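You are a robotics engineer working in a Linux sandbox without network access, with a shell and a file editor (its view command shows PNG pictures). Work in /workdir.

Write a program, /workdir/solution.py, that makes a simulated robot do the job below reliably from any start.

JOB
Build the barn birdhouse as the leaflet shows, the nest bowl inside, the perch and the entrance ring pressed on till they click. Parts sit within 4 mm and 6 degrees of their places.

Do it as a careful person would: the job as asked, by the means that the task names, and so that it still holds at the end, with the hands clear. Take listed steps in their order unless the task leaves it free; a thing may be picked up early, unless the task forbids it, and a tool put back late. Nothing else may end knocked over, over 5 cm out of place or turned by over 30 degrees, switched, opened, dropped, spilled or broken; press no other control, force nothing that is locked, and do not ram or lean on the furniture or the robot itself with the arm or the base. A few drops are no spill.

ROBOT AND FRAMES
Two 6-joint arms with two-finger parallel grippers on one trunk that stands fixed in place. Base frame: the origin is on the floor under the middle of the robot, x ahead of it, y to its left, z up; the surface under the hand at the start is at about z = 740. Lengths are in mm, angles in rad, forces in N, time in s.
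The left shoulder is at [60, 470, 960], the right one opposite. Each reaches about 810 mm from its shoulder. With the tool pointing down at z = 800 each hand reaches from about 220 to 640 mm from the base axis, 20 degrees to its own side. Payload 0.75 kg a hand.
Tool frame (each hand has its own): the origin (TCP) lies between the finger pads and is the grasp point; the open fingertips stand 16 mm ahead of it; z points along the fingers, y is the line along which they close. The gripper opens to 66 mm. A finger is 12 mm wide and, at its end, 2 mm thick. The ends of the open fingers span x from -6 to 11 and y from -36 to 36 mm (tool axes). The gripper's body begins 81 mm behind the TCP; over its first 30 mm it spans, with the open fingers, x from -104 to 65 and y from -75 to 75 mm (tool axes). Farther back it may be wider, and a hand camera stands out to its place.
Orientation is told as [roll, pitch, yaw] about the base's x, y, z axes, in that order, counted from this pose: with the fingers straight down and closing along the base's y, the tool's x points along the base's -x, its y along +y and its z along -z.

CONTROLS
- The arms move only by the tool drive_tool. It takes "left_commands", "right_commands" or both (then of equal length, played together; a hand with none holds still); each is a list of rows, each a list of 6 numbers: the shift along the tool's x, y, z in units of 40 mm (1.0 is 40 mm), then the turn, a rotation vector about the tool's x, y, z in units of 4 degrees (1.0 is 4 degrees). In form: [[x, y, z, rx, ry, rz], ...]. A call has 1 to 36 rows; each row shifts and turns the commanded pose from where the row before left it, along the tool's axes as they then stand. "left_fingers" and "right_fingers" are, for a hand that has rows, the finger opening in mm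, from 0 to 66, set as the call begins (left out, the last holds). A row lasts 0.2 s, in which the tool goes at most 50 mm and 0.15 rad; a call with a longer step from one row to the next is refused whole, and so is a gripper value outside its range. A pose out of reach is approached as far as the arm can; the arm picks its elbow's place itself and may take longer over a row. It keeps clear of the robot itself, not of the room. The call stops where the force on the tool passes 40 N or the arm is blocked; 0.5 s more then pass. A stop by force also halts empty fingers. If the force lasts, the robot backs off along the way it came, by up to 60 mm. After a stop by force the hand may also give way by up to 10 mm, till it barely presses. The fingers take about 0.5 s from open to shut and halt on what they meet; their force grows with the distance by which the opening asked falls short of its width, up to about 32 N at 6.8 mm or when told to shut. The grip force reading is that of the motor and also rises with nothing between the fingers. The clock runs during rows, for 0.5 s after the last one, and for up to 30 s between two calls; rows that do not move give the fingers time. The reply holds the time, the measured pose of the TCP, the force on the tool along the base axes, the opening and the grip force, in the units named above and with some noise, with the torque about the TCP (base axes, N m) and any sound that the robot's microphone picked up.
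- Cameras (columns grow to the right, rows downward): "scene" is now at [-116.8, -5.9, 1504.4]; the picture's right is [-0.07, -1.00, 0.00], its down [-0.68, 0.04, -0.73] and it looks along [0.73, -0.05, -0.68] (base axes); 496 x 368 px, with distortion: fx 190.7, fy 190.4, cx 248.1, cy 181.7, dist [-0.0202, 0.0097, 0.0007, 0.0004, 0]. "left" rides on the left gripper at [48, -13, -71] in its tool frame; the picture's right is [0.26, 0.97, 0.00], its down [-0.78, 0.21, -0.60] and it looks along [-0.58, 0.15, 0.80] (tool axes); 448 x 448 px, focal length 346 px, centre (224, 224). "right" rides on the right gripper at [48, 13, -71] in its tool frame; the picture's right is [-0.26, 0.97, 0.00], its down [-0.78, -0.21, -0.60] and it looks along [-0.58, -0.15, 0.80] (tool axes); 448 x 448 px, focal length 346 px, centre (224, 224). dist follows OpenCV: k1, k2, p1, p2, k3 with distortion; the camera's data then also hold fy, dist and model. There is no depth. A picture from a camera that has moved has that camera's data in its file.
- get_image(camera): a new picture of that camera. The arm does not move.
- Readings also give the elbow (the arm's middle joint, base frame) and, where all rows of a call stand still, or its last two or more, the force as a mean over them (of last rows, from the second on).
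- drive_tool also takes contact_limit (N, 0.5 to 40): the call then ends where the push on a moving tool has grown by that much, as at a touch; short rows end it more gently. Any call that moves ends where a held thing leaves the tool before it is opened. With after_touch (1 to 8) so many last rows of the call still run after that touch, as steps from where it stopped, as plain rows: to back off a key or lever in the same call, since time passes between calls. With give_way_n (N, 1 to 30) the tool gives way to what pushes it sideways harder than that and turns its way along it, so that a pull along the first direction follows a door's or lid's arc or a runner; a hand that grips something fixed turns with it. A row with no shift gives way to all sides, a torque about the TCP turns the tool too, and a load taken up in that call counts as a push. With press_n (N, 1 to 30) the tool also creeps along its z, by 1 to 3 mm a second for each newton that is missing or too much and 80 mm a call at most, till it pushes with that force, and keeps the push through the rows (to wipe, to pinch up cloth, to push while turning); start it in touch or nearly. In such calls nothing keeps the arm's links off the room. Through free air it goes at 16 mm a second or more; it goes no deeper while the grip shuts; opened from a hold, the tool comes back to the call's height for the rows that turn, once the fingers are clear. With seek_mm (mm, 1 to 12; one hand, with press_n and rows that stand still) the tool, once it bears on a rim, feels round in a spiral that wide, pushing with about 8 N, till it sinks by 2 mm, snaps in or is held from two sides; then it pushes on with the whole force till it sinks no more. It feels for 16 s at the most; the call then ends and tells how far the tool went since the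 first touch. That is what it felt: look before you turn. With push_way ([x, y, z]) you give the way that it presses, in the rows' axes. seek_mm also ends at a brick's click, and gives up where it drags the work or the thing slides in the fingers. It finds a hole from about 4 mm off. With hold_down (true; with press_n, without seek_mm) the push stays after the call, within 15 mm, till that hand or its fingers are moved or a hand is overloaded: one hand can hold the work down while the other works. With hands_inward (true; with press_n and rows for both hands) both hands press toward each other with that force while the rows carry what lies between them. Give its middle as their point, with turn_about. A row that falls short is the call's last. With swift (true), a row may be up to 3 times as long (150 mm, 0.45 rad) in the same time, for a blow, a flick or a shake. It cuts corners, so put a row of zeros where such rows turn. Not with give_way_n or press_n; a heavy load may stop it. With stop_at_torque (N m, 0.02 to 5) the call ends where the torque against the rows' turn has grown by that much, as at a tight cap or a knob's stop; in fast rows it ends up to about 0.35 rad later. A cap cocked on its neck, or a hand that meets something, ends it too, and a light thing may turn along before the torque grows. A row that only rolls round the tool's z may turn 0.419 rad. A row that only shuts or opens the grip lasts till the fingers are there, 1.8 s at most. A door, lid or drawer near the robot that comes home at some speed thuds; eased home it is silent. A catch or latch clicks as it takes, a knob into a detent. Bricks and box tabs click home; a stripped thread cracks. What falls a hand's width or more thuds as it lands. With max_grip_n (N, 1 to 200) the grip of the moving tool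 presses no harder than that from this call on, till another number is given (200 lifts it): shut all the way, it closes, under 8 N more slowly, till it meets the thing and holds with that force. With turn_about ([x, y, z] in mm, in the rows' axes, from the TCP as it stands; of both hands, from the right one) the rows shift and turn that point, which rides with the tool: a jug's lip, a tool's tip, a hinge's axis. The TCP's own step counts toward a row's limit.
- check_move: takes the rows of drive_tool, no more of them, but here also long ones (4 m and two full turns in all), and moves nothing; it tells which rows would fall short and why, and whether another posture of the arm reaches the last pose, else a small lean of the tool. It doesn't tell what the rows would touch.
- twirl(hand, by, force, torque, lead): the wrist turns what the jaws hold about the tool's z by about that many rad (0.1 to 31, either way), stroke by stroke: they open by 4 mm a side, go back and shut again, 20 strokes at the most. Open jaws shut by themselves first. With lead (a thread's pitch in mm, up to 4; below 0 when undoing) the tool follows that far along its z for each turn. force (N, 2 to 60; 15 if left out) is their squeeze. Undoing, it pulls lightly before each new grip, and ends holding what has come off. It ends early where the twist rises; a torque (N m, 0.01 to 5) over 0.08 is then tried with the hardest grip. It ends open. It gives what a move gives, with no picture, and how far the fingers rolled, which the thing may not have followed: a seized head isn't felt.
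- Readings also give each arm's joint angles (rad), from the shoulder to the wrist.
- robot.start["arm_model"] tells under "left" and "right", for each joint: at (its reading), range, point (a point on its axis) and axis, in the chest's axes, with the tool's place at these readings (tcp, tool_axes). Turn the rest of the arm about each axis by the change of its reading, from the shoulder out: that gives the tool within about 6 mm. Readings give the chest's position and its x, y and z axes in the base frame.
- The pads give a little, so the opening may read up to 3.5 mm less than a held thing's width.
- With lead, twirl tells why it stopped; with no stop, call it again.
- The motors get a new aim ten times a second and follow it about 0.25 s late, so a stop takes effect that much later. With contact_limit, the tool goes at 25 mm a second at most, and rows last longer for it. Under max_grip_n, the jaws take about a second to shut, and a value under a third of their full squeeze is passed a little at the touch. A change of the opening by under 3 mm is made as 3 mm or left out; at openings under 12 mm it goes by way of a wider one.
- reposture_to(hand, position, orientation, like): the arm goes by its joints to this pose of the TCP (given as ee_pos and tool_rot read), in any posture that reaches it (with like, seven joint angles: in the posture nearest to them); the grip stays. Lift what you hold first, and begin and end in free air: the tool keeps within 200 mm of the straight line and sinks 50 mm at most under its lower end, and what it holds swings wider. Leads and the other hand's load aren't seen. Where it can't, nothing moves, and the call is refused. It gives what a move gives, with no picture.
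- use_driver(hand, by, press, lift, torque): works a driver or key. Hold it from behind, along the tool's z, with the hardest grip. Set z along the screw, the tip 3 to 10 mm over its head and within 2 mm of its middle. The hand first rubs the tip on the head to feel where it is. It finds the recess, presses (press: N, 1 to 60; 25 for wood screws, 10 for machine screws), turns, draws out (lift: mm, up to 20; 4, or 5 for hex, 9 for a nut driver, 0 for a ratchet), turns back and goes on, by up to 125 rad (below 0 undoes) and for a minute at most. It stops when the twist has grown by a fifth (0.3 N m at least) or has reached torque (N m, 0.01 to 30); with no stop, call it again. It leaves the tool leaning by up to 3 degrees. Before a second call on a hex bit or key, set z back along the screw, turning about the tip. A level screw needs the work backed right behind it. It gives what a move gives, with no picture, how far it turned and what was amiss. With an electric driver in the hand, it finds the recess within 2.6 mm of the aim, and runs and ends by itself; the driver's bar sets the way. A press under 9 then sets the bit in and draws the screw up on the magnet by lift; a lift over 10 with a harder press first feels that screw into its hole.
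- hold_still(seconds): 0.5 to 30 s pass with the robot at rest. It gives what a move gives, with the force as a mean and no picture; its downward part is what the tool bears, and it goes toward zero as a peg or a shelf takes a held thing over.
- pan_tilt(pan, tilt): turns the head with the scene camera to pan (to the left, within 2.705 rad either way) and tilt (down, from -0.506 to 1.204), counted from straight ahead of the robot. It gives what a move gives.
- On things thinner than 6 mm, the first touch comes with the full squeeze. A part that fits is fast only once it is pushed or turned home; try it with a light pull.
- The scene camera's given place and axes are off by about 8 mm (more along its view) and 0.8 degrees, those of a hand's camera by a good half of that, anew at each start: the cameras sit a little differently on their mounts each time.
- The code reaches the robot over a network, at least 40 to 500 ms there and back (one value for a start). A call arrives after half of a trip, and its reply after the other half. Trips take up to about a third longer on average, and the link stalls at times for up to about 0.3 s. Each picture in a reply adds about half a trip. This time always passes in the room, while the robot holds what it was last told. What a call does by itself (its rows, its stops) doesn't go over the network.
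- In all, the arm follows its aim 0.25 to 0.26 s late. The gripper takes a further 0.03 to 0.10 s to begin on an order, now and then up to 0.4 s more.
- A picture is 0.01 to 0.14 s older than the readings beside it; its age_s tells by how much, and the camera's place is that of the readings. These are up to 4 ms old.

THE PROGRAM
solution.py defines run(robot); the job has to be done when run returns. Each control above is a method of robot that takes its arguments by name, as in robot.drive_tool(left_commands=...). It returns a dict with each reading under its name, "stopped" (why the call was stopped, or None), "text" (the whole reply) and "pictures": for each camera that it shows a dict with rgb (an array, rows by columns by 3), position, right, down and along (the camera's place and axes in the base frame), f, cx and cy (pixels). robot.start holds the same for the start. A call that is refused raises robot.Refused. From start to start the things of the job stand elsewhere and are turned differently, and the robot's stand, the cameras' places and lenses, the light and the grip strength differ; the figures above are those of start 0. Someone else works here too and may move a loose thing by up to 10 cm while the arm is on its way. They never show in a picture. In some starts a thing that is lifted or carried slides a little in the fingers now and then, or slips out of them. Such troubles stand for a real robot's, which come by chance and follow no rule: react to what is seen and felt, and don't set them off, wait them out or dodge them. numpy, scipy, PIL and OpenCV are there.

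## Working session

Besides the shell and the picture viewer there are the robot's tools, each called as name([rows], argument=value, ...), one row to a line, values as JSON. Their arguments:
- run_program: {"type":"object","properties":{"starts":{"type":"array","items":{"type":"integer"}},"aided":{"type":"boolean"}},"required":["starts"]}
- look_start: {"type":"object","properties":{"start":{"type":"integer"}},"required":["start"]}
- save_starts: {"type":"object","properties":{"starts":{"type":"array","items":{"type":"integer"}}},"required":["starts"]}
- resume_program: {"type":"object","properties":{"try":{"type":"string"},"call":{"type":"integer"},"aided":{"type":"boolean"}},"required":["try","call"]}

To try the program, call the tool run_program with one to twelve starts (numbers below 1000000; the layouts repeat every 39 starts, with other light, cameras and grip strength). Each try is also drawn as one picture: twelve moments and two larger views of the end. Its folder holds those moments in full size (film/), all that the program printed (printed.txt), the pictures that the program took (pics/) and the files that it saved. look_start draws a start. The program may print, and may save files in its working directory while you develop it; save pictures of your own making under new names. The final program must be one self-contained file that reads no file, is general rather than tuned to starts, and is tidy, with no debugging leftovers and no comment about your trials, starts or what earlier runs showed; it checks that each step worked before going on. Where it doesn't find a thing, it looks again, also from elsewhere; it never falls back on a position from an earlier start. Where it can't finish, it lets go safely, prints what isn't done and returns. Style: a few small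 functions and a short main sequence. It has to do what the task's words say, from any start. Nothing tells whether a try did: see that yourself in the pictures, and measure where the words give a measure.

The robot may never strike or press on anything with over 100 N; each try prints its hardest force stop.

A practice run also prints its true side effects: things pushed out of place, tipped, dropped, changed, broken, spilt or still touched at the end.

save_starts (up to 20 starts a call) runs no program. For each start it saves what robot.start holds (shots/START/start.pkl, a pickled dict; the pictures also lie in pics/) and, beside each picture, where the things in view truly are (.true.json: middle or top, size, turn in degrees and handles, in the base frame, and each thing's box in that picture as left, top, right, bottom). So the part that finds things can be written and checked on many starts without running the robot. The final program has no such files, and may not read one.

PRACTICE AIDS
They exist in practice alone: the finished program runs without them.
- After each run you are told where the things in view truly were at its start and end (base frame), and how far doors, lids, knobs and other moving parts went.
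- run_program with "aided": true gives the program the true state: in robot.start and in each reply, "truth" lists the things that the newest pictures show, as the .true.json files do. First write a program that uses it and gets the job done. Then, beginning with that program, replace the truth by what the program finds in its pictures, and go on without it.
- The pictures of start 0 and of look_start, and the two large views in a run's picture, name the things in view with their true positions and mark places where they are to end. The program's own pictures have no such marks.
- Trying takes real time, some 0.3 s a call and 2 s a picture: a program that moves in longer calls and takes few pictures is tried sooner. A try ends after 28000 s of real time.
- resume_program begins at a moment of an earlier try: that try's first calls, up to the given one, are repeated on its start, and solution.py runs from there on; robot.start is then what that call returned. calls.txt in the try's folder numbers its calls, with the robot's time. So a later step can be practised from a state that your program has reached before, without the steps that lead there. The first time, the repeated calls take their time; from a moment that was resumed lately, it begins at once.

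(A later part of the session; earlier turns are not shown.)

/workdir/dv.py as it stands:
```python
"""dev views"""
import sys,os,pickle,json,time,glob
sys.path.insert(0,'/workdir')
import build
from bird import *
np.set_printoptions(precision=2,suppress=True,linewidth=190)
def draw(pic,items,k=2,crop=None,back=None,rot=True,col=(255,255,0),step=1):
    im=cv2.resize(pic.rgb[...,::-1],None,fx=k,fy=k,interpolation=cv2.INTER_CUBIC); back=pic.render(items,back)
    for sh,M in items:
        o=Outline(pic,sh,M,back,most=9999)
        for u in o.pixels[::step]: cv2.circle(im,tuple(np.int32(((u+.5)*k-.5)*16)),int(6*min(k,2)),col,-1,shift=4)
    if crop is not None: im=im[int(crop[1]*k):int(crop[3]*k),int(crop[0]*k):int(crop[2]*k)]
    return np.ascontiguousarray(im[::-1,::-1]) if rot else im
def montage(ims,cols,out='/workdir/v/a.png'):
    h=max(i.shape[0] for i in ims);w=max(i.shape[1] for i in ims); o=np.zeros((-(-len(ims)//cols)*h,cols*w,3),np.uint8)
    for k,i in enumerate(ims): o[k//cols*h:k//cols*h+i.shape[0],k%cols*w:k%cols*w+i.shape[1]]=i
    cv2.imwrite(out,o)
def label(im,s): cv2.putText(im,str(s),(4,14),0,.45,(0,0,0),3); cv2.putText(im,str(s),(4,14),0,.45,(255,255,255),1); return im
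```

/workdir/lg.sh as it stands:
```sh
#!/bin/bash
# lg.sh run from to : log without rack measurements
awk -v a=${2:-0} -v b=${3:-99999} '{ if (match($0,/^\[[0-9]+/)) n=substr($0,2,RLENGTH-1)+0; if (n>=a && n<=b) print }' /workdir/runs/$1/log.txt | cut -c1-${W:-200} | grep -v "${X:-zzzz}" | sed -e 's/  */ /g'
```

run_program(starts=[78,80,83,84,86,88,92,98,99,103,108,111])

```text
start 78: the program ran to its end; ended at 1386 s after 635 calls; force stops 0; side effects: none; picture: runs/030_start78/film.png
truly, at the start (base frame, mm): birdhouse floor middle [460.0, -33.0, 759.0], turned -103.0 degrees; nest bowl middle [372.0, -174.0, 763.0], turned 97.0 degrees; front gable middle [575.0, 160.0, 820.0], turned -90.0 degrees; flower gable middle [580.0, 305.0, 820.0], turned -90.0 degrees; window wall middle [480.0, 302.0, 804.0], turned -90.0 degrees; roof panel middle [580.0, -275.0, 783.0], turned -170.0 degrees; window wall middle [480.0, 158.0, 804.0], turned -90.0 degrees; roof panel middle [510.0, -275.0, 783.0], turned -170.0 degrees; ridge beam middle [334.0, 244.0, 765.0], turned -87.0 degrees; wooden cupola middle [340.0, 365.0, 763.0], turned -139.0 degrees; cupola roof middle [284.0, 101.0, 758.0], turned 177.0 degrees; rooster vane middle [425.0, -222.0, 772.0], turned -90.0 degrees; entrance ring middle [313.0, -350.0, 752.0], turned 109.0 degrees; wooden perch middle [385.0, -387.0, 752.0], turned -8.0 degrees; birdhouse project board middle [450.0, -20.0, 749.0], turned -90.0 degrees
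truly, at the end (base frame, mm): birdhouse floor middle [355.0, 9.0, 759.0], turned 1.0 degrees; front gable middle [356.0, -40.0, 833.0], turned 0.0 degrees; flower gable middle [354.0, 73.0, 833.0], turned 0.0 degrees; roof panel middle [312.0, 19.0, 890.0], turned -179.0 degrees; window wall middle [301.0, 18.0, 817.0], turned -90.0 degrees; roof panel middle [398.0, 19.0, 890.0], turned 1.0 degrees; ridge beam middle [355.0, 19.0, 910.0], turned 1.0 degrees; wooden cupola middle [355.0, 19.0, 936.0], turned 1.0 degrees; cupola roof middle [355.0, 19.0, 958.0], turned -179.0 degrees; rooster vane middle [356.0, 19.0, 984.0], turned 1.0 degrees
ALL DONE ['front gable']

start 80: the program ran to its end; ended at 1409 s after 768 calls; force stops 0; side effects: none; picture: runs/030_start80/film.png
truly, at the start (base frame, mm): birdhouse floor middle [470.0, -20.0, 759.0], turned -90.0 degrees; nest bowl middle [415.0, -152.0, 763.0], turned -37.0 degrees; front gable middle [625.0, 160.0, 820.0], turned -90.0 degrees; flower gable middle [630.0, 305.0, 820.0], turned -90.0 degrees; window wall middle [530.0, 302.0, 804.0], turned -90.0 degrees; roof panel middle [630.0, -275.0, 783.0], turned -158.0 degrees; window wall middle [530.0, 158.0, 804.0], turned -90.0 degrees; roof panel middle [560.0, -275.0, 783.0], turned -158.0 degrees; ridge beam middle [471.0, 175.0, 765.0], turned 25.0 degrees; wooden cupola middle [359.0, 364.0, 763.0], turned -17.0 degrees; cupola roof middle [340.0, 301.0, 758.0], turned -179.0 degrees; rooster vane middle [475.0, -221.0, 772.0], turned -90.0 degrees; entrance ring middle [500.0, -302.0, 752.0], turned -158.0 degrees; wooden perch middle [371.0, -326.0, 752.0], turned 73.0 degrees; birdhouse project board middle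 [500.0, -20.0, 749.0], turned -90.0 degrees
truly, at the end (base frame, mm): birdhouse floor middle [385.0, 7.0, 759.0], turned 2.0 degrees; front gable middle [386.0, -42.0, 833.0], turned 2.0 degrees; flower gable middle [383.0, 71.0, 833.0], turned 2.0 degrees; roof panel middle [341.0, 15.0, 890.0], turned -178.0 degrees; window wall middle [331.0, 15.0, 817.0], turned -88.0 degrees; roof panel middle [428.0, 18.0, 890.0], turned 2.0 degrees; ridge beam middle [384.0, 17.0, 910.0], turned 2.0 degrees; wooden cupola middle [384.0, 17.0, 936.0], turned -178.0 degrees; cupola roof middle [384.0, 17.0, 958.0], turned 2.0 degrees; rooster vane middle [385.0, 18.0, 984.0], turned 2.0 degrees
ring: the ring did not click
cupola: the cupola is not where it was
ALL DONE []

start 83: the program ran to its end; ended at 1720 s after 857 calls; force stops 0; side effects: none; picture: runs/030_start83/film.png
truly, at the start (base frame, mm): birdhouse floor middle [567.0, -1.0, 759.0], turned -96.0 degrees; nest bowl middle [407.0, -118.0, 763.0], turned -98.0 degrees; front gable middle [620.0, 208.0, 820.0], turned -89.0 degrees; flower gable middle [622.0, 353.0, 820.0], turned -89.0 degrees; window wall middle [522.0, 348.0, 804.0], turned -89.0 degrees; roof panel middle [635.0, -226.0, 783.0], turned -175.0 degrees; window wall middle [525.0, 204.0, 804.0], turned -89.0 degrees; roof panel middle [565.0, -228.0, 783.0], turned -175.0 degrees; ridge beam middle [446.0, 205.0, 765.0], turned 137.0 degrees; wooden cupola middle [373.0, 384.0, 763.0], turned -115.0 degrees; cupola roof middle [328.0, -64.0, 758.0], turned -103.0 degrees; rooster vane middle [478.0, -176.0, 772.0], turned -89.0 degrees; entrance ring middle [329.0, -132.0, 751.0], turned -160.0 degrees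; wooden perch middle [535.0, -312.0, 752.0], turned 80.0 degrees; birdhouse project board middle [499.0, 26.0, 749.0], turned -89.0 degrees
truly, at the end (base frame, mm): birdhouse floor middle [385.0, -5.0, 759.0], turned -2.0 degrees; front gable middle [383.0, -54.0, 833.0], turned -2.0 degrees; flower gable middle [387.0, 59.0, 833.0], turned -2.0 degrees; roof panel middle [342.0, 6.0, 890.0], turned 178.0 degrees; window wall middle [331.0, 7.0, 817.0], turned -92.0 degrees; roof panel middle [428.0, 3.0, 890.0], turned -2.0 degrees; ridge beam middle [385.0, 3.0, 910.0], turned 178.0 degrees; wooden cupola middle [385.0, 3.0, 936.0], turned -2.0 degrees; cupola roof middle [386.0, 3.0, 958.0], turned 178.0 degrees; rooster vane middle [387.0, 2.0, 984.0], turned -1.0 degrees
first panel: the first panel does not go in
ALL DONE []

start 84: the program ran to its end; ended at 1284 s after 633 calls; force stops 0; side effects: none; picture: runs/030_start84/film.png
truly, at the start (base frame, mm): birdhouse floor middle [412.0, 23.0, 759.0], turned -90.0 degrees; nest bowl middle [586.0, 25.0, 763.0], turned -127.0 degrees; front gable middle [569.0, 202.0, 820.0], turned -90.0 degrees; flower gable middle [574.0, 347.0, 820.0], turned -90.0 degrees; window wall middle [474.0, 345.0, 804.0], turned -90.0 degrees; roof panel middle [571.0, -233.0, 783.0], turned -158.0 degrees; window wall middle [473.0, 201.0, 804.0], turned -90.0 degrees; roof panel middle [501.0, -233.0, 783.0], turned -158.0 degrees; ridge beam middle [362.0, 292.0, 765.0], turned 179.0 degrees; wooden cupola middle [324.0, 415.0, 763.0], turned -120.0 degrees; cupola roof middle [276.0, 5.0, 758.0], turned -28.0 degrees; rooster vane middle [416.0, -179.0, 772.0], turned -90.0 degrees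; entrance ring middle [332.0, -198.0, 752.0], turned 113.0 degrees; wooden perch middle [321.0, -288.0, 752.0], turned 67.0 degrees; birdhouse project board middle [442.0, 23.0, 749.0], turned -90.0 degrees
truly, at the end (base frame, mm): birdhouse floor middle [345.0, 6.0, 759.0], turned 0.0 degrees; front gable middle [346.0, -43.0, 833.0], turned 0.0 degrees; flower gable middle [345.0, 70.0, 833.0], turned 0.0 degrees; roof panel middle [302.0, 16.0, 890.0], turned -180.0 degrees; window wall middle [291.0, 16.0, 817.0], turned -90.0 degrees; roof panel middle [389.0, 16.0, 890.0], turned 0.0 degrees; ridge beam middle [345.0, 15.0, 910.0], turned 0.0 degrees; wooden cupola middle [345.0, 15.0, 936.0], turned 0.0 degrees; cupola roof middle [345.0, 15.0, 958.0], turned 0.0 degrees; rooster vane middle [346.0, 16.0, 984.0], turned 0.0 degrees
ALL DONE []

start 86: the program ran to its end; ended at 1369 s after 685 calls; force stops 0; side effects: none; picture: runs/030_start86/film.png
truly, at the start (base frame, mm): birdhouse floor middle [488.0, -46.0, 759.0], turned 104.0 degrees; nest bowl middle [392.0, -187.0, 763.0], turned -90.0 degrees; front gable middle [627.0, 153.0, 820.0], turned -90.0 degrees; flower gable middle [632.0, 298.0, 820.0], turned -90.0 degrees; window wall middle [532.0, 295.0, 804.0], turned -90.0 degrees; roof panel middle [632.0, -282.0, 783.0], turned -168.0 degrees; window wall middle [532.0, 151.0, 804.0], turned -90.0 degrees; roof panel middle [562.0, -282.0, 783.0], turned -168.0 degrees; ridge beam middle [402.0, 210.0, 765.0], turned 115.0 degrees; wooden cupola middle [484.0, 347.0, 763.0], turned 93.0 degrees; cupola roof middle [352.0, 100.0, 758.0], turned 144.0 degrees; rooster vane middle [477.0, -228.0,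 772.0], turned -90.0 degrees; entrance ring middle [375.0, -295.0, 752.0], turned -22.0 degrees; wooden perch middle [433.0, -407.0, 752.0], turned -74.0 degrees; birdhouse project board middle [502.0, -27.0, 749.0], turned -90.0 degrees
truly, at the end (base frame, mm): birdhouse floor middle [406.0, 4.0, 759.0], turned 0.0 degrees; front gable middle [406.0, -45.0, 833.0], turned 0.0 degrees; flower gable middle [406.0, 68.0, 833.0], turned 0.0 degrees; window wall middle [460.0, 13.0, 817.0], turned -90.0 degrees; roof panel middle [632.0, -282.0, 783.0], turned -1.0 degrees; window wall middle [352.0, 14.0, 817.0], turned -90.0 degrees; roof panel middle [562.0, -282.0, 783.0], turned -1.0 degrees; ridge beam middle [411.0, -9.0, 838.0], turned -168.0 degrees; wooden cupola middle [484.0, 347.0, 763.0], turned 93.0 degrees; cupola roof middle [386.0, 149.0, 758.0], turned 120.0 degrees; rooster vane middle [477.0, -228.0, 772.0], turned -90.0 degrees; entrance ring middle [406.0, -51.0, 860.0], turned 180.0 degrees
beam: the beam does not go in
beam: the beam is not where it was
beam: the beam is not where it was
beam: the beam is not where it was
FAILED Lost('the beam is not where it was')

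start 88: the program ran to its end; ended at 1743 s after 1011 calls; force stops 0; side effects: none; picture: runs/030_start88/film.png
truly, at the start (base frame, mm): birdhouse floor middle [470.0, -20.0, 759.0], turned -90.0 degrees; nest bowl middle [390.0, -180.0, 763.0], turned -90.0 degrees; front gable middle [625.0, 160.0, 820.0], turned -90.0 degrees; flower gable middle [630.0, 305.0, 820.0], turned -90.0 degrees; window wall middle [530.0, 302.0, 804.0], turned -90.0 degrees; roof panel middle [630.0, -275.0, 783.0], turned -156.0 degrees; window wall middle [530.0, 158.0, 804.0], turned -90.0 degrees; roof panel middle [560.0, -275.0, 783.0], turned -156.0 degrees; ridge beam middle [440.0, 230.0, 765.0], turned 0.0 degrees; wooden cupola middle [493.0, 348.0, 763.0], turned 42.0 degrees; cupola roof middle [340.0, 351.0, 758.0], turned 70.0 degrees; rooster vane middle [475.0, -221.0, 772.0], turned -90.0 degrees; entrance ring middle [331.0, -261.0, 752.0], turned -116.0 degrees; wooden perch middle [510.0, -316.0, 752.0], turned -136.0 degrees; birdhouse project board middle [500.0, -20.0, 749.0], turned -90.0 degrees
truly, at the end (base frame, mm): birdhouse floor middle [408.0, 6.0, 759.0], turned -1.0 degrees; front gable middle [408.0, -45.0, 833.0], turned -1.0 degrees; flower gable middle [409.0, 70.0, 833.0], turned -1.0 degrees; window wall middle [463.0, 15.0, 817.0], turned -91.0 degrees; roof panel middle [630.0, -275.0, 783.0], turned -1.0 degrees; window wall middle [355.0, 17.0, 817.0], turned -91.0 degrees; roof panel middle [560.0, -276.0, 783.0], turned -1.0 degrees; ridge beam middle [409.0, 11.0, 910.0], turned -1.0 degrees; wooden cupola middle [493.0, 348.0, 763.0], turned 42.0 degrees; cupola roof middle [340.0, 351.0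, 758.0], turned 70.0 degrees; rooster vane middle [475.0, -221.0, 772.0], turned -90.0 degrees; entrance ring middle [407.0, -52.0, 860.0], turned -18.0 degrees
front gable: the front gable sticks
first panel: the first panel does not go in
first panel: the first panel does not go in
first panel: the first panel does not go in
first panel: the first panel sticks
FAILED Trouble('the first panel sticks')

start 92: the program ran to its end; ended at 986 s after 427 calls; force stops 0; side effects: none; picture: runs/030_start92/film.png
truly, at the start (base frame, mm): birdhouse floor middle [597.0, -29.0, 759.0], turned 178.0 degrees; nest bowl middle [392.0, -149.0, 763.0], turned 136.0 degrees; front gable middle [625.0, 210.0, 820.0], turned -90.0 degrees; flower gable middle [630.0, 355.0, 820.0], turned -90.0 degrees; window wall middle [530.0, 352.0, 804.0], turned -90.0 degrees; roof panel middle [630.0, -225.0, 783.0], turned -180.0 degrees; window wall middle [530.0, 208.0, 804.0], turned -90.0 degrees; roof panel middle [560.0, -225.0, 783.0], turned -180.0 degrees; ridge beam middle [297.0, 290.0, 747.0], turned 176.0 degrees; wooden cupola middle [386.0, 373.0, 763.0], turned -104.0 degrees; rooster vane middle [475.0, -172.0, 772.0], turned -90.0 degrees; entrance ring middle [361.0, -303.0, 752.0], turned 1.0 degrees; wooden perch middle [459.0, -316.0, 752.0], turned 2.0 degrees; birdhouse project board middle [500.0, 30.0, 749.0], turned -90.0 degrees
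truly, at the end (base frame, mm): birdhouse floor middle [404.0, -4.0, 759.0], turned 0.0 degrees; nest bowl middle [404.0, 6.0, 775.0], turned -157.0 degrees; front gable middle [404.0, -53.0, 833.0], turned 0.0 degrees; flower gable middle [405.0, 60.0, 833.0], turned 0.0 degrees; window wall middle [458.0, 6.0, 817.0], turned -90.0 degrees; roof panel middle [630.0, -225.0, 783.0], turned 8.0 degrees; window wall middle [350.0, 6.0, 817.0], turned -90.0 degrees; roof panel middle [560.0, -225.0, 783.0], turned 8.0 degrees; ridge beam middle [297.0, 290.0, 747.0], turned 176.0 degrees; wooden cupola middle [386.0, 373.0, 763.0], turned -104.0 degrees; cupola roof middle [668.0, 383.0, 758.0], turned 4.0 degrees; rooster vane middle [475.0, -171.0, 772.0], turned -90.0 degrees; entrance ring middle [404.0, -58.0, 860.0], turned 180.0 degrees; wooden perch middle [404.0, -70.0, 818.0], turned 0.0 degrees
beam: the beam is out of reach
beam: the beam is out of reach
beam: the beam is out of reach
beam: the beam is out of reach
FAILED Trouble('the beam is out of reach')

start 98: the program ran to its end; ended at 1697 s after 730 calls; force stops 0; side effects: none; picture: runs/030_start98/film.png
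truly, at the start (base frame, mm): birdhouse floor middle [544.0, 14.0, 759.0], turned -91.0 degrees; nest bowl middle [390.0, -130.0, 763.0], turned -90.0 degrees; front gable middle [625.0, 210.0, 820.0], turned -90.0 degrees; flower gable middle [630.0, 355.0, 820.0], turned -90.0 degrees; window wall middle [530.0, 352.0, 804.0], turned -90.0 degrees; roof panel middle [630.0, -225.0, 783.0], turned -174.0 degrees; window wall middle [530.0, 208.0, 804.0], turned -90.0 degrees; roof panel middle [560.0, -225.0, 783.0], turned -174.0 degrees; ridge beam middle [377.0, 171.0, 765.0], turned -87.0 degrees; wooden cupola middle [479.0, 394.0, 763.0], turned 178.0 degrees; cupola roof middle [383.0, 281.0, 758.0], turned 85.0 degrees; rooster vane middle [475.0, -171.0, 772.0], turned -90.0 degrees; entrance ring middle [358.0, -319.0, 752.0], turned -35.0 degrees; wooden perch middle [475.0, -375.0, 751.0], turned -17.0 degrees; birdhouse project board middle [500.0, 30.0, 749.0], turned -90.0 degrees
truly, at the end (base frame, mm): birdhouse floor middle [401.0, 0.0, 759.0], turned -1.0 degrees; front gable middle [400.0, -48.0, 833.0], turned -1.0 degrees; flower gable middle [402.0, 65.0, 833.0], turned -1.0 degrees; roof panel middle [358.0, 12.0, 890.0], turned 179.0 degrees; window wall middle [347.0, 12.0, 817.0], turned -91.0 degrees; roof panel middle [444.0, 10.0, 890.0], turned -1.0 degrees; ridge beam middle [401.0, 10.0, 910.0], turned -1.0 degrees; wooden cupola middle [402.0, 11.0, 936.0], turned -1.0 degrees; cupola roof middle [402.0, 11.0, 958.0], turned 179.0 degrees; rooster vane middle [403.0, 11.0, 984.0], turned 0.0 degrees
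ALL DONE []

start 99: the program ran to its end; ended at 1637 s after 710 calls; force stops 0; side effects: none; picture: runs/030_start99/film.png
truly, at the start (base frame, mm): birdhouse floor middle [562.0, -175.0, 759.0], turned -108.0 degrees; nest bowl middle [457.0, -7.0, 763.0], turned 94.0 degrees; front gable middle [625.0, 60.0, 820.0], turned -90.0 degrees; flower gable middle [630.0, 205.0, 820.0], turned -90.0 degrees; window wall middle [530.0, 202.0, 804.0], turned -90.0 degrees; roof panel middle [630.0, -375.0, 783.0], turned -179.0 degrees; window wall middle [530.0, 58.0, 804.0], turned -90.0 degrees; roof panel middle [560.0, -375.0, 783.0], turned -179.0 degrees; ridge beam middle [297.0, 140.0, 747.0], turned -177.0 degrees; wooden cupola middle [578.0, 294.0, 761.0], turned -3.0 degrees; cupola roof middle [322.0, 17.0, 757.0], turned -27.0 degrees; rooster vane middle [475.0, -322.0, 772.0], turned -90.0 degrees; entrance ring middle [422.0, -370.0, 752.0], turned -94.0 degrees; wooden perch middle [511.0, -492.0, 752.0], turned 169.0 degrees; birdhouse project board middle [500.0, -120.0, 749.0], turned -90.0 degrees
truly, at the end (base frame, mm): birdhouse floor middle [388.0, 3.0, 759.0], turned -2.0 degrees; front gable middle [386.0, -46.0, 833.0], turned -2.0 degrees; flower gable middle [390.0, 67.0, 833.0], turned -2.0 degrees; roof panel middle [345.0, 14.0, 890.0], turned 178.0 degrees; window wall middle [335.0, 15.0, 817.0], turned -92.0 degrees; roof panel middle [432.0, 11.0, 890.0], turned -2.0 degrees; ridge beam middle [388.0, 12.0, 910.0], turned 178.0 degrees; wooden cupola middle [388.0, 13.0, 936.0], turned -92.0 degrees; cupola roof middle [388.0, 13.0, 958.0], turned 178.0 degrees; rooster vane middle [389.0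, 13.0, 984.0], turned -2.0 degrees
cupola: the cupola is not where it was
ALL DONE []

start 103: the program ran to its end; ended at 717 s after 332 calls; force stops 0; side effects: none; picture: runs/030_start103/film.png
truly, at the start (base frame, mm): birdhouse floor middle [471.0, -34.0, 759.0], turned -90.0 degrees; nest bowl middle [390.0, -180.0, 763.0], turned -90.0 degrees; front gable middle [625.0, 160.0, 820.0], turned -90.0 degrees; flower gable middle [630.0, 305.0, 820.0], turned -90.0 degrees; window wall middle [530.0, 302.0, 804.0], turned -90.0 degrees; roof panel middle [630.0, -275.0, 783.0], turned -166.0 degrees; window wall middle [530.0, 158.0, 804.0], turned -90.0 degrees; roof panel middle [560.0, -275.0, 783.0], turned -166.0 degrees; ridge beam middle [583.0, 167.0, 765.0], turned 9.0 degrees; wooden cupola middle [383.0, 318.0, 763.0], turned 8.0 degrees; cupola roof middle [347.0, 199.0, 758.0], turned -72.0 degrees; rooster vane middle [475.0, -222.0, 772.0], turned -90.0 degrees; entrance ring middle [420.0, -268.0, 752.0], turned -7.0 degrees; birdhouse project board middle [500.0, -20.0, 749.0], turned -90.0 degrees
truly, at the end (base frame, mm): birdhouse floor middle [362.0, 111.0, 759.0], turned -19.0 degrees; nest bowl middle [365.0, 121.0, 775.0], turned 53.0 degrees; front gable middle [347.0, 66.0, 833.0], turned -19.0 degrees; flower gable middle [383.0, 172.0, 833.0], turned -19.0 degrees; window wall middle [417.0, 104.0, 817.0], turned -109.0 degrees; roof panel middle [567.0, -202.0, 783.0], turned -5.0 degrees; window wall middle [314.0, 139.0, 817.0], turned -109.0 degrees; roof panel middle [497.0, -198.0, 783.0], turned -5.0 degrees; ridge beam middle [547.0, 242.0, 765.0], turned 5.0 degrees; wooden cupola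 middle [356.0, 405.0, 763.0], turned 5.0 degrees; cupola roof middle [313.0, 288.0, 758.0], turned -76.0 degrees; rooster vane middle [417.0, -139.0, 773.0], turned -94.0 degrees; entrance ring middle [358.0, -183.0, 752.0], turned -10.0 degrees; wooden perch middle [498.0, -398.0, 746.0], turned 60.0 degrees
perch: the perch is not where it was
perch: the perch is not where it was
perch: the floor is not where it was
FAILED Trouble('the floor is not in sight')

start 108: the program ran to its end; ended at 827 s after 332 calls; force stops 0; side effects: none; picture: runs/030_start108/film.png
truly, at the start (base frame, mm): birdhouse floor middle [500.0, -147.0, 759.0], turned -120.0 degrees; nest bowl middle [340.0, -280.0, 763.0], turned -90.0 degrees; front gable middle [575.0, 60.0, 820.0], turned -90.0 degrees; flower gable middle [580.0, 205.0, 820.0], turned -90.0 degrees; window wall middle [480.0, 202.0, 804.0], turned -90.0 degrees; roof panel middle [580.0, -375.0, 783.0], turned -175.0 degrees; window wall middle [480.0, 58.0, 804.0], turned -90.0 degrees; roof panel middle [510.0, -375.0, 783.0], turned -175.0 degrees; ridge beam middle [390.0, 130.0, 765.0], turned 0.0 degrees; cupola roof middle [300.0, 143.0, 758.0], turned 85.0 degrees; rooster vane middle [425.0, -322.0, 772.0], turned -90.0 degrees; entrance ring middle [281.0, -395.0, 752.0], turned 129.0 degrees; wooden perch middle [391.0, -511.0, 752.0], turned 96.0 degrees; birdhouse project board middle [450.0, -120.0, 749.0], turned -90.0 degrees; birdhouse leaflet middle [781.0, -30.0, 873.0], turned -95.0 degrees
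truly, at the end (base frame, mm): birdhouse floor middle [358.0, 9.0, 759.0], turned 1.0 degrees; nest bowl middle [359.0, 20.0, 775.0], turned 146.0 degrees; front gable middle [359.0, -40.0, 833.0], turned 0.0 degrees; flower gable middle [358.0, 73.0, 833.0], turned 1.0 degrees; window wall middle [412.0, 20.0, 817.0], turned -89.0 degrees; roof panel middle [580.0, -375.0, 783.0], turned -16.0 degrees; window wall middle [304.0, 19.0, 817.0], turned -89.0 degrees; roof panel middle [510.0, -375.0, 783.0], turned -16.0 degrees; ridge beam middle [391.0, 155.0, 765.0], turned 60.0 degrees; wooden cupola middle [523.0, 264.0, 763.0], turned 46.0 degrees; cupola roof middle [300.0, 143.0, 758.0], turned 85.0 degrees; rooster vane middle [425.0, -321.0, 772.0], turned -90.0 degrees; entrance ring middle [281.0, -395.0, 752.0], turned 129.0 degrees; wooden perch middle [391.0, -511.0, 753.0], turned 96.0 degrees
perch: it can't be seen which way the perch lies
perch: it can't be seen which way the perch lies
perch: it can't be seen which way the perch lies
perch: it can't be seen which way the perch lies
FAILED Trouble("it can't be seen which way the perch lies")

start 111: the program ran to its end; ended at 1462 s after 632 calls; force stops 4, the hardest at 40 N; side effects: none; picture: runs/030_start111/film.png
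truly, at the start (base frame, mm): birdhouse floor middle [391.0, 44.0, 759.0], turned 175.0 degrees; nest bowl middle [354.0, -109.0, 763.0], turned -12.0 degrees; front gable middle [575.0, 210.0, 820.0], turned -90.0 degrees; flower gable middle [580.0, 355.0, 820.0], turned -90.0 degrees; window wall middle [480.0, 352.0, 804.0], turned -90.0 degrees; roof panel middle [580.0, -225.0, 783.0], turned -121.0 degrees; window wall middle [480.0, 208.0, 804.0], turned -90.0 degrees; roof panel middle [510.0, -225.0, 783.0], turned -121.0 degrees; ridge beam middle [430.0, 237.0, 765.0], turned 13.0 degrees; wooden cupola middle [430.0, 349.0, 763.0], turned 127.0 degrees; cupola roof middle [286.0, 433.0, 758.0], turned 65.0 degrees; rooster vane middle [425.0, -171.0, 772.0], turned -90.0 degrees; entrance ring middle [379.0, -214.0, 752.0], turned -18.0 degrees; wooden perch middle [367.0, -326.0, 752.0], turned 71.0 degrees; birdhouse project board middle [450.0, 30.0, 749.0], turned -90.0 degrees
truly, at the end (base frame, mm): birdhouse floor middle [346.0, 6.0, 759.0], turned 0.0 degrees; nest bowl middle [347.0, 16.0, 775.0], turned 155.0 degrees; front gable middle [346.0, -43.0, 833.0], turned 1.0 degrees; flower gable middle [351.0, 74.0, 840.0], turned 0.0 degrees; window wall middle [400.0, 16.0, 817.0], turned -90.0 degrees; roof panel middle [577.0, -224.0, 783.0], turned 6.0 degrees; window wall middle [293.0, 16.0, 817.0], turned -90.0 degrees; roof panel middle [536.0, -221.0, 762.0], turned -180.0 degrees; ridge beam middle [342.0, 13.0, 918.0], turned -175.0 degrees; wooden cupola middle [428.0, 350.0, 763.0], turned 127.0 degrees; cupola roof middle [283.0, 435.0, 757.0], turned 64.0 degrees; rooster vane middle [422.0, -171.0, 772.0], turned -90.0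 degrees; entrance ring middle [346.0, -48.0, 860.0], turned -179.0 degrees; wooden perch middle [347.0, -60.0, 818.0], turned 1.0 degrees
far wall: the far wall is not where it was
far wall: the far wall is not where it was
near wall: the near wall is not where it was
near wall: the near wall is not where it was
first panel: the right arm was stopped
first panel: the right arm was stopped
first panel: the right arm was stopped
first panel: the right arm was stopped
FAILED Trouble('the right arm was stopped')
```

View /workdir/runs/030_start84/film.png

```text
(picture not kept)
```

```bash
cd /workdir; for s in 78 80 83 84 86 88 92 98 99 103 108 111; do echo "== $s: $(grep -a checkpoint runs/030_start$s/log.txt | sed 's/\[\([0-9]*\) .*checkpoint /\1:/' | tr '\n' ' ')"; done; for s in 78 80 83 84 86 88 92 98 99 111; do echo == $s; grep -a 'clinch' runs/030_start$s/log.txt | sed 's/  */ /g' | cut -c1-150; done
```

```text
== 78: 44:survey 87:floor 112:bowl 146:far wall 187:near wall 221:flower gable 257:front gable 328:perch 365:ring 415:beam 477:first panel 510:second panel 547:cupola 583:hat 628:vane 
== 80: 41:survey 63:floor 93:bowl 124:far wall 158:near wall 194:flower gable 267:front gable 323:perch 396:ring 478:beam 613:first panel 650:second panel 686:cupola 723:hat 761:vane 
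== 83: 75:survey 174:floor 203:bowl 239:far wall 271:near wall 306:flower gable 363:front gable 436:perch 473:ring 545:beam 703:first panel 748:second panel 778:cupola 813:hat 850:vane 
== 84: 36:survey 76:floor 106:bowl 138:far wall 178:near wall 217:flower gable 267:front gable 339:perch 384:ring 437:beam 476:first panel 525:second panel 557:cupola 592:hat 626:vane 
== 86: 37:survey 77:floor 110:bowl 146:far wall 180:near wall 216:flower gable 266:front gable 361:perch 398:ring     b.mount(name); checkpoint(b,name) 
== 88: 43:survey 66:floor 96:bowl 132:far wall 171:near wall 211:flower gable 326:front gable 389:perch 430:ring 498:beam     b.mount(name); checkpoint(b,name) 
== 92: 58:survey 104:floor 133:bowl 171:far wall 202:near wall 242:flower gable 314:front gable 382:perch 425:ring     b.mount(name); checkpoint(b,name) 
== 98: 44:survey 68:floor 96:bowl 133:far wall 181:near wall 217:flower gable 272:front gable 338:perch 374:ring 515:beam 552:first panel 600:second panel 645:cupola 678:hat 723:vane 
== 99: 49:survey 146:floor 170:bowl 208:far wall 243:near wall 275:flower gable 335:front gable 403:perch 443:ring 486:beam 532:first panel 585:second panel 620:cupola 653:hat 689:vane 
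== 103: 42:survey 65:floor 92:bowl 123:far wall 159:near wall 195:flower gable 241:front gable     b.mount(name); checkpoint(b,name) 
== 108: 47:survey 90:floor 124:bowl 162:far wall 201:near wall 240:flower gable 302:front gable     b.mount(name); checkpoint(b,name) 
== 111: 35:survey 77:floor 111:bowl 157:far wall 202:near wall 234:flower gable 288:front gable 358:perch 417:ring 513:beam     b.mount(name); checkpoint(b,name) 
== 78
[326 747s] clinch right [ 0.26 -0. -0.97] 43.1 snap 26.7 [ 0.79 0.01 -0.51 0.1 0.28 -0.06]
[359 824s] clinch left [ 0.57 0. -0.82] 19.4 snap 26.3 [-0.05 0.92 1.17 -0.32 -0.24 0.09]
== 80
[321 644s] clinch right [ 0.26 -0. -0.97] 43.0 snap 30.3 [ 0.67 -0.45 -0.72 0.63 0.41 0.02]
[357 716s] clinch left [ 0.64 0. -0.77] 19.4 31.1 [-0.56 -0.16 -0.84 -0.49 -0.05 -0.08]
[367 731s] clinch left [ 0.42 0. -0.91] 19.4 29.6 [-0.57 -0.36 0.85 0.26 -0.14 0.02]
[390 767s] clinch left [ 0.64 0. -0.77] 19.3 snap 30.5 [ 0.5 -0.08 0.48 -0.11 0. 0.23]
== 83
[434 944s] clinch right [ 0.26 -0. -0.97] 43.0 snap 23.8 [ 0.77 -0.01 0.17 0.22 0.43 -0.23]
[467 1014s] clinch left [ 0.57 0. -0.82] 19.2 snap 23.8 [ 0.74 0.28 1.57 -0.3 0.04 0.18]
== 84
[337 697s] clinch right [ 0.26 -0. -0.97] 43.1 snap 27.1 [ 1.03 -0. -0.67 0.25 0.3 -0.11]
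[370 769s] clinch left [ 0.57 0. -0.82] 19.6 27.2 [-0.9 0.6 -0.93 -0.82 -0. -0.19]
[378 782s] clinch left [ 0.34 0. -0.94] 19.4 snap 25.8 [-1.46 0.97 -1.45 -0.02 -0.08 -0.16]
== 86
[359 698s] clinch right [ 0.26 -0. -0.97] 42.9 snap 27.5 [ 0.59 0.43 -0.37 0.3 -0.01 -0.17]
[392 763s] clinch left [ 0.57 0. -0.82] 19.4 snap 27.2 [ 0.48 0.17 1.13 -0.62 -0.08 0.21]
== 88
[387 782s] clinch right [ 0.26 -0. -0.97] 42.8 snap 32.1 [ 0.49 -0.29 -0.26 0.08 0.18 0.11]
[424 853s] clinch left [ 0.57 0. -0.82] 19.1 snap 30.2 [ 1.73 0.9 2.18 -0.29 0.09 0.37]
== 92
[380 868s] clinch right [ 0.26 -0. -0.97] 42.9 snap 31.7 [ 0.18 -0.18 -0.05 0.62 0.55 -0.31]
[419 955s] clinch left [ 0.57 0. -0.82] 19.1 snap 30.4 [-0.32 1.13 1.03 -0.88 0.12 0. ]
== 98
[336 812s] clinch right [ 0.26 -0. -0.97] 43.0 snap 29.7 [ 1.09 -0.57 -0.64 0.22 0.38 -0.05]
[368 888s] clinch left [ 0.57 0. -0.82] 19.2 snap 30.5 [-1. 0.17 0.41 -0.23 -0.22 0.08]
== 99
[401 959s] clinch right [ 0.26 -0. -0.97] 43.0 snap 31.1 [ 0.73 -0.82 -0.45 -0.09 0.05 0.04]
[437 1042s] clinch left [ 0.64 0. -0.77] 19.2 snap 30.3 [-0.21 0.5 -0.07 -0.39 -0.11 -0.04]
== 111
[356 882s] clinch right [ 0.26 -0. -0.97] 43.0 snap 26.9 [ 0.44 -0.21 -0.34 0.46 0.35 -0.15]
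[404 999s] clinch left [ 0.64 0. -0.77] 19.6 26.5 [-0.14 0.3 0.22 -0.15 0.1 0.03]
[411 1012s] clinch left [ 0.64 0. -0.77] 19.2 snap 24.7 [ 0.51 -0.38 0.34 0.68 -0.11 0. ]
```

```bash
cd /workdir && X='\] \+[lrs] \(far\|near\|first\|second\|flower\|vane\|bowl\|cupola\|hat\|beam\)\|^ \|^Trace' W=130 ./lg.sh 030_start103 241 340 | head -70; grep -a 'perch' runs/030_start103/log.txt | head -8 | cut -c1-100;  echo; X='\] \+[lrs] \(far\|near\|first\|second\|flower\|vane\|bowl\|cupola\|hat\|beam\)\|^ \|^Trace' W=130 ./lg.sh 030_start108 302 340 | head -20
```

```text
[241 491s] l floor: ok q0.60 f0.57 n215 s1.1 d0.1/0.1
[241 491s] l front gable: ok q0.56 f0.52 n242 s1.2 d0.1/0.2
[241 491s] sight [ -0.09 0.17 -12.52 -0.07 0.04 -0.29] 12.5
[241 491s] off front gable 0.3 0.3
[241 491s] == checkpoint front gable
[246 515s] r perch: ok q0.56 f0.83 n84 s1.2 d2.1/1.0 x1
[246 515s] orient perch -0.4721739384097739 4.0881467 4.369508
[246 515s] plan perch right -1.2 z [ 0.76 -0.2 -0.62]
[246 515s] relay perch right 9.18166273431806 [ 558.89 -390.55 753.02]
[249 530s] r perch: ok q0.39 f0.78 n48 s1.2 d1.2/0.6
[251 532s] r perch: ok q0.46 f0.72 n47 s0.9 d0.2/0.3
[253 535s] settle 1 [-1.98 1.26 2.73 0.05 0.9 0.3 ] -9.1
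[254 536s] settle 1 [-1.85 1.45 2.95 0.27 0.91 0.01] -10.3
[255 538s] settle 1 [-1.1 0.75 2.37 -0.14 1.12 0.03] -14.3
[256 539s] settle 1 [-1.47 1.05 2.58 0.03 1.25 -0.2 ] -15.1
[257 541s] settle 1 [-0.91 0.86 2.58 0.14 1.24 0.2 ] -17.1
[258 542s] gripped perch 11.5 [-1.13 3.09 -2.02 -0.26 -1.41 -0.27]
[260 544s] r perch: ok q0.37 f0.57 n56 s0.5 d0.9/1.2
[260 544s] in hand perch 11.5 [ 1.31 0.11 1.24 -0.64 2.37 0.21]
[262 547s] r perch: ok q0.45 f0.62 n56 s0.4 d0.0/1.0
[264 550s] settle 1 [-0.89 -2.62 0.91 -0.37 -0.01 -0. ] -0.5
[265 551s] settle 1 [ 0.27 -1.06 -0.17 -0.09 -0.06 0.11] -0.5
[266 553s] set down [ 0.52 -1.61 -2.47 0.1 0.76 0.27]
[269 557s] r perch: ok q0.52 f0.85 n60 s0.6 d0.9/0.8
[269 557s] plan perch right 6.7 z [ 0.67 0. -0.74]
[271 564s] r perch: NO q0.01 f0.04 n100 s0.2 d0.1/0.0
[271 564s] TROUBLE the perch is not where it was
[273 572s] r spot perch: [ 526. -405. 745.] yaw 35 (0.7s)
[275 579s] r perch: ok q0.56 f0.67 n87 s2.8 d1.7/4.0
[275 579s] orient perch -0.8928571886355421 3.3984032 4.4092665
[275 579s] plan perch right -2.1 z [ 0.43 -0.75 -0.5 ]
[275 579s] relay perch right 11.79697546643375 [ 499.04 -391.02 753.03]
[277 589s] r perch: ok q0.62 f0.82 n78 s1.5 d3.2/2.3
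[279 591s] r perch: ok q0.61 f0.71 n78 s0.6 d0.4/0.9
[281 594s] settle 1 [-0.97 -1.17 -0.34 -0.13 0.19 -0.09] -0.1
[282 596s] settle 1 [-1.01 -1.01 1.06 -0.07 -0.08 0.25] -0.2
[283 597s] settle 1 [ 0.42 -0.29 0.22 -0.07 -0.19 0.22] 0.2
[284 599s] gripped perch 11.9 [ 0.11 0.24 0.3 0.04 -0.06 -0.17]
[286 601s] r perch: ok q0.52 f0.38 n66 s0.7 d0.8/0.7
[286 601s] in hand perch 11.8 [-0.75 0.37 0.03 -0.14 0.23 0.65]
[288 606s] r perch: NO q0.40 f0.30 n66 s0.2 d0.1/0.1
[288 606s] TROUBLE the perch is not where it was
[292 613s] r spot perch: [ 501. -389. 752.] yaw -28 (0.9s)
[294 618s] r perch: ok q0.50 f0.70 n72 s3.3 d4.0/1.3 x1
[294 618s] orient perch -0.7584504230445266 3.58217 4.144371
[294 618s] plan perch right 4.6 z [ 0.87 0. -0.5 ]
[296 623s] r perch: ok q0.62 f0.80 n57 s4.8 d4.4/0.9
[298 625s] r perch: ok q0.62 f0.81 n45 s1.6 d0.6/0.2
[300 628s] settle 1 [ 0.25 -0.43 -1.39 0.17 -0.1 0.17] 2.9
[301 629s] gripped perch 11.5 [ 0.23 0.47 1.39 0.23 0.1 -0.27]
[303 631s] r perch: ok q0.80 f0.62 n29 s0.9 d1.3/1.6
[303 631s] in hand perch 11.5 [-0.93 0.41 -0.1 0.55 1.36 -0.19]
[306 642s] l floor: NO q0.04 f0.19 n181 s0.6 d0.4/0.1
[306 642s] l front gable: NO q0.08 f0.25 n351 s3.8 d1.6/3.2
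[306 642s] l perch: ok q0.76 f0.68 n48 s2.4 d2.2/1.9
[307 642s] r floor: NO q0.02 f0.11 n262 s0.6 d0.3/0.1
[307 642s] r front gable: NO q0.01 f0.06 n59 s0.4 d0.3/0.1
[307 642s] r perch: ok q0.41 f0.75 n29 s0.8 d0.2/0.6
[307 642s] sight [ 1.01 -0.03 27.04 -0.96 -0.93 1.19] -27.1
[307 642s] TROUBLE the floor is not where it was
[310 655s] l floor: NO q0.04 f0.01 n251 s1.6 d0.7/0.5
[312 661s] l floor: NO q0.06 f0.17 n293 s0.9 d6.5/1.0
[314 670s] l floor: NO q0.04 f0.00 n206 s1.4 d8.8/2.3
[321 688s] Traceback (most recent call last):
bird.Lost: the floor is not where it was

During handling of the above exception, another exception occurred:

bird.Trouble: the floor is not in sight

[34 119s]     r spot perch: [ 566. -384.  752.] yaw 180 (0.7s)
[246 515s]     r perch: ok q0.56 f0.83 n84 s1.2 d2.1/1.0 x1
[246 515s] orient perch -0.4721739384097739 4.0881467 4.369508
[246 515s] plan perch right -1.2 z [ 0.76 -0.2  -0.62]
[246 515s] relay perch right 9.18166273431806 [ 558.89 -390.55  753.02]
[249 530s]     r perch: ok q0.39 f0.78 n48 s1.2 d1.2/0.6
[251 532s]     r perch: ok q0.46 f0.72 n47 s0.9 d0.2/0.3
[258 542s] gripped perch 11.5 [-1.13  3.09 -2.02 -0.26 -1.41 -0.27]

[302 700s] l floor: ok q0.47 f0.52 n232 s1.6 d0.4/0.0
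[302 700s] l front gable: ok q0.34 f0.49 n207 s1.2 d0.2/0.2
[302 700s] sight [ 0.33 -0.16 -12.46 -0.35 0.21 -0.34] 12.3
[302 700s] off front gable 0.6 0.5
[302 700s] == checkpoint front gable
[306 720s] r perch: NO q0.15 f0.47 n90 s1.1 d2.2/5.1
[308 728s] r perch: NO q0.12 f0.54 n66 s2.4 d0.4/4.2
[310 734s] r perch: NO q0.16 f0.55 n48 s1.0 d3.1/0.9 x1
[310 734s] TROUBLE it can't be seen which way the perch lies
[313 749s] r perch: NO q0.12 f0.47 n76 s1.1 d2.4/2.4
[315 757s] r perch: NO q0.10 f0.49 n85 s2.0 d4.1/2.3
[317 762s] r perch: NO q0.16 f0.55 n49 s1.1 d2.2/0.9 x1
[317 762s] TROUBLE it can't be seen which way the perch lies
[320 778s] r perch: NO q0.16 f0.48 n91 s1.2 d1.7/1.4
[322 785s] r perch: NO q0.10 f0.42 n86 s3.3 d7.1/6.5
[324 791s] r perch: NO q0.30 f0.69 n44 s2.1 d3.2/10.4 x3
[324 791s] TROUBLE it can't be seen which way the perch lies
[327 806s] r perch: NO q0.13 f0.47 n77 s1.0 d2.2/0.8
[329 814s] r perch: NO q0.11 f0.43 n85 s2.9 d7.3/3.7
[331 819s] r perch: NO q0.18 f0.56 n45 s1.4 d3.3/3.3 x2
```

```bash
cd /workdir && python lk.py 030_start103 246 269 271 288@150,130,330,310 296 030_start108 306 308@perch 310@perch c=4; awk '$1>=241 && $1<=306' runs/030_start103/moves.txt | cut -c1-100 | awk 'NR<=6 || NR>=16 && NR<=22'; grep -a 'spot perch' runs/030_start108/log.txt
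```

```text
242 500.4 drive_tool left 36 [ 265.7  417.2 1065.9] F [ 5. -2.  3.] w 38.4 q [-0.263, -0.474, 1.957,
243 501.4 drive_tool left 2 [ 263.4  417.9 1065. ] F [ 4. -2.  3.] w 38.4 q [-0.257, -0.479, 1.962, 
244 509.3 drive_tool right 36 [ 529.2 -222.6  897.6] F [-12.  -3.  -1.] w 65.7 q [0.292, 0.83, 1.072
245 514.9 drive_tool right 25 [ 612.8 -373.3  858.9] F [-7. -1.  2.] w 65.7 q [0.165, 1.097, 0.612, 
247 527.6 drive_tool right 36 [ 581.2 -380.8  859.1] F [14.  3. -1.] w 28.6 q [0.158, 0.936, 0.914, 
248 529.6 drive_tool right 7 [ 581.2 -380.5  808.5] F [ 3. -0.  2.] w 28.6 q [0.159, 0.992, 0.987, 0
261 546.8 drive_tool right 7 [ 566.3 -383.7  783.4] F [12.  2. -4.] w 11.5 q [0.159, 0.962, 1.14, 0.
263 548.3 drive_tool right 3 [ 572.1 -385.   773.3] F [3. 0. 3.] w 11.5 q [0.161, 0.978, 1.149, 0.01
264 549.8 drive_tool right 5 [ 572.6 -384.   775. ] F [4. 1. 2.] w 11.5 q [0.161, 0.977, 1.143, 0.01
265 551.4 drive_tool right 5 [ 572.4 -385.9  773.9] F [3. 1. 2.] w 11.5 q [0.159, 0.977, 1.148, 0.01
266 553.4 drive_tool right 7 [ 574.3 -384.2  766.8] F [-11.  -2.   7.] w 11.5 q [0.163, 0.988, 1.154
267 554.8 drive_tool right 4 [ 575.7 -387.1  767.4] F [10. -3. 10.] w 27.7 q [0.157, 0.987, 1.154, 0
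268 557.0 drive_tool right 8 [ 565.3 -384.3  797.7] F [-1. -2. -4.] w 28.3 q [0.165, 0.917, 1.173, 0
[32 123s]     r spot perch: [ 389. -509.  750.] yaw 159 (0.8s)
```

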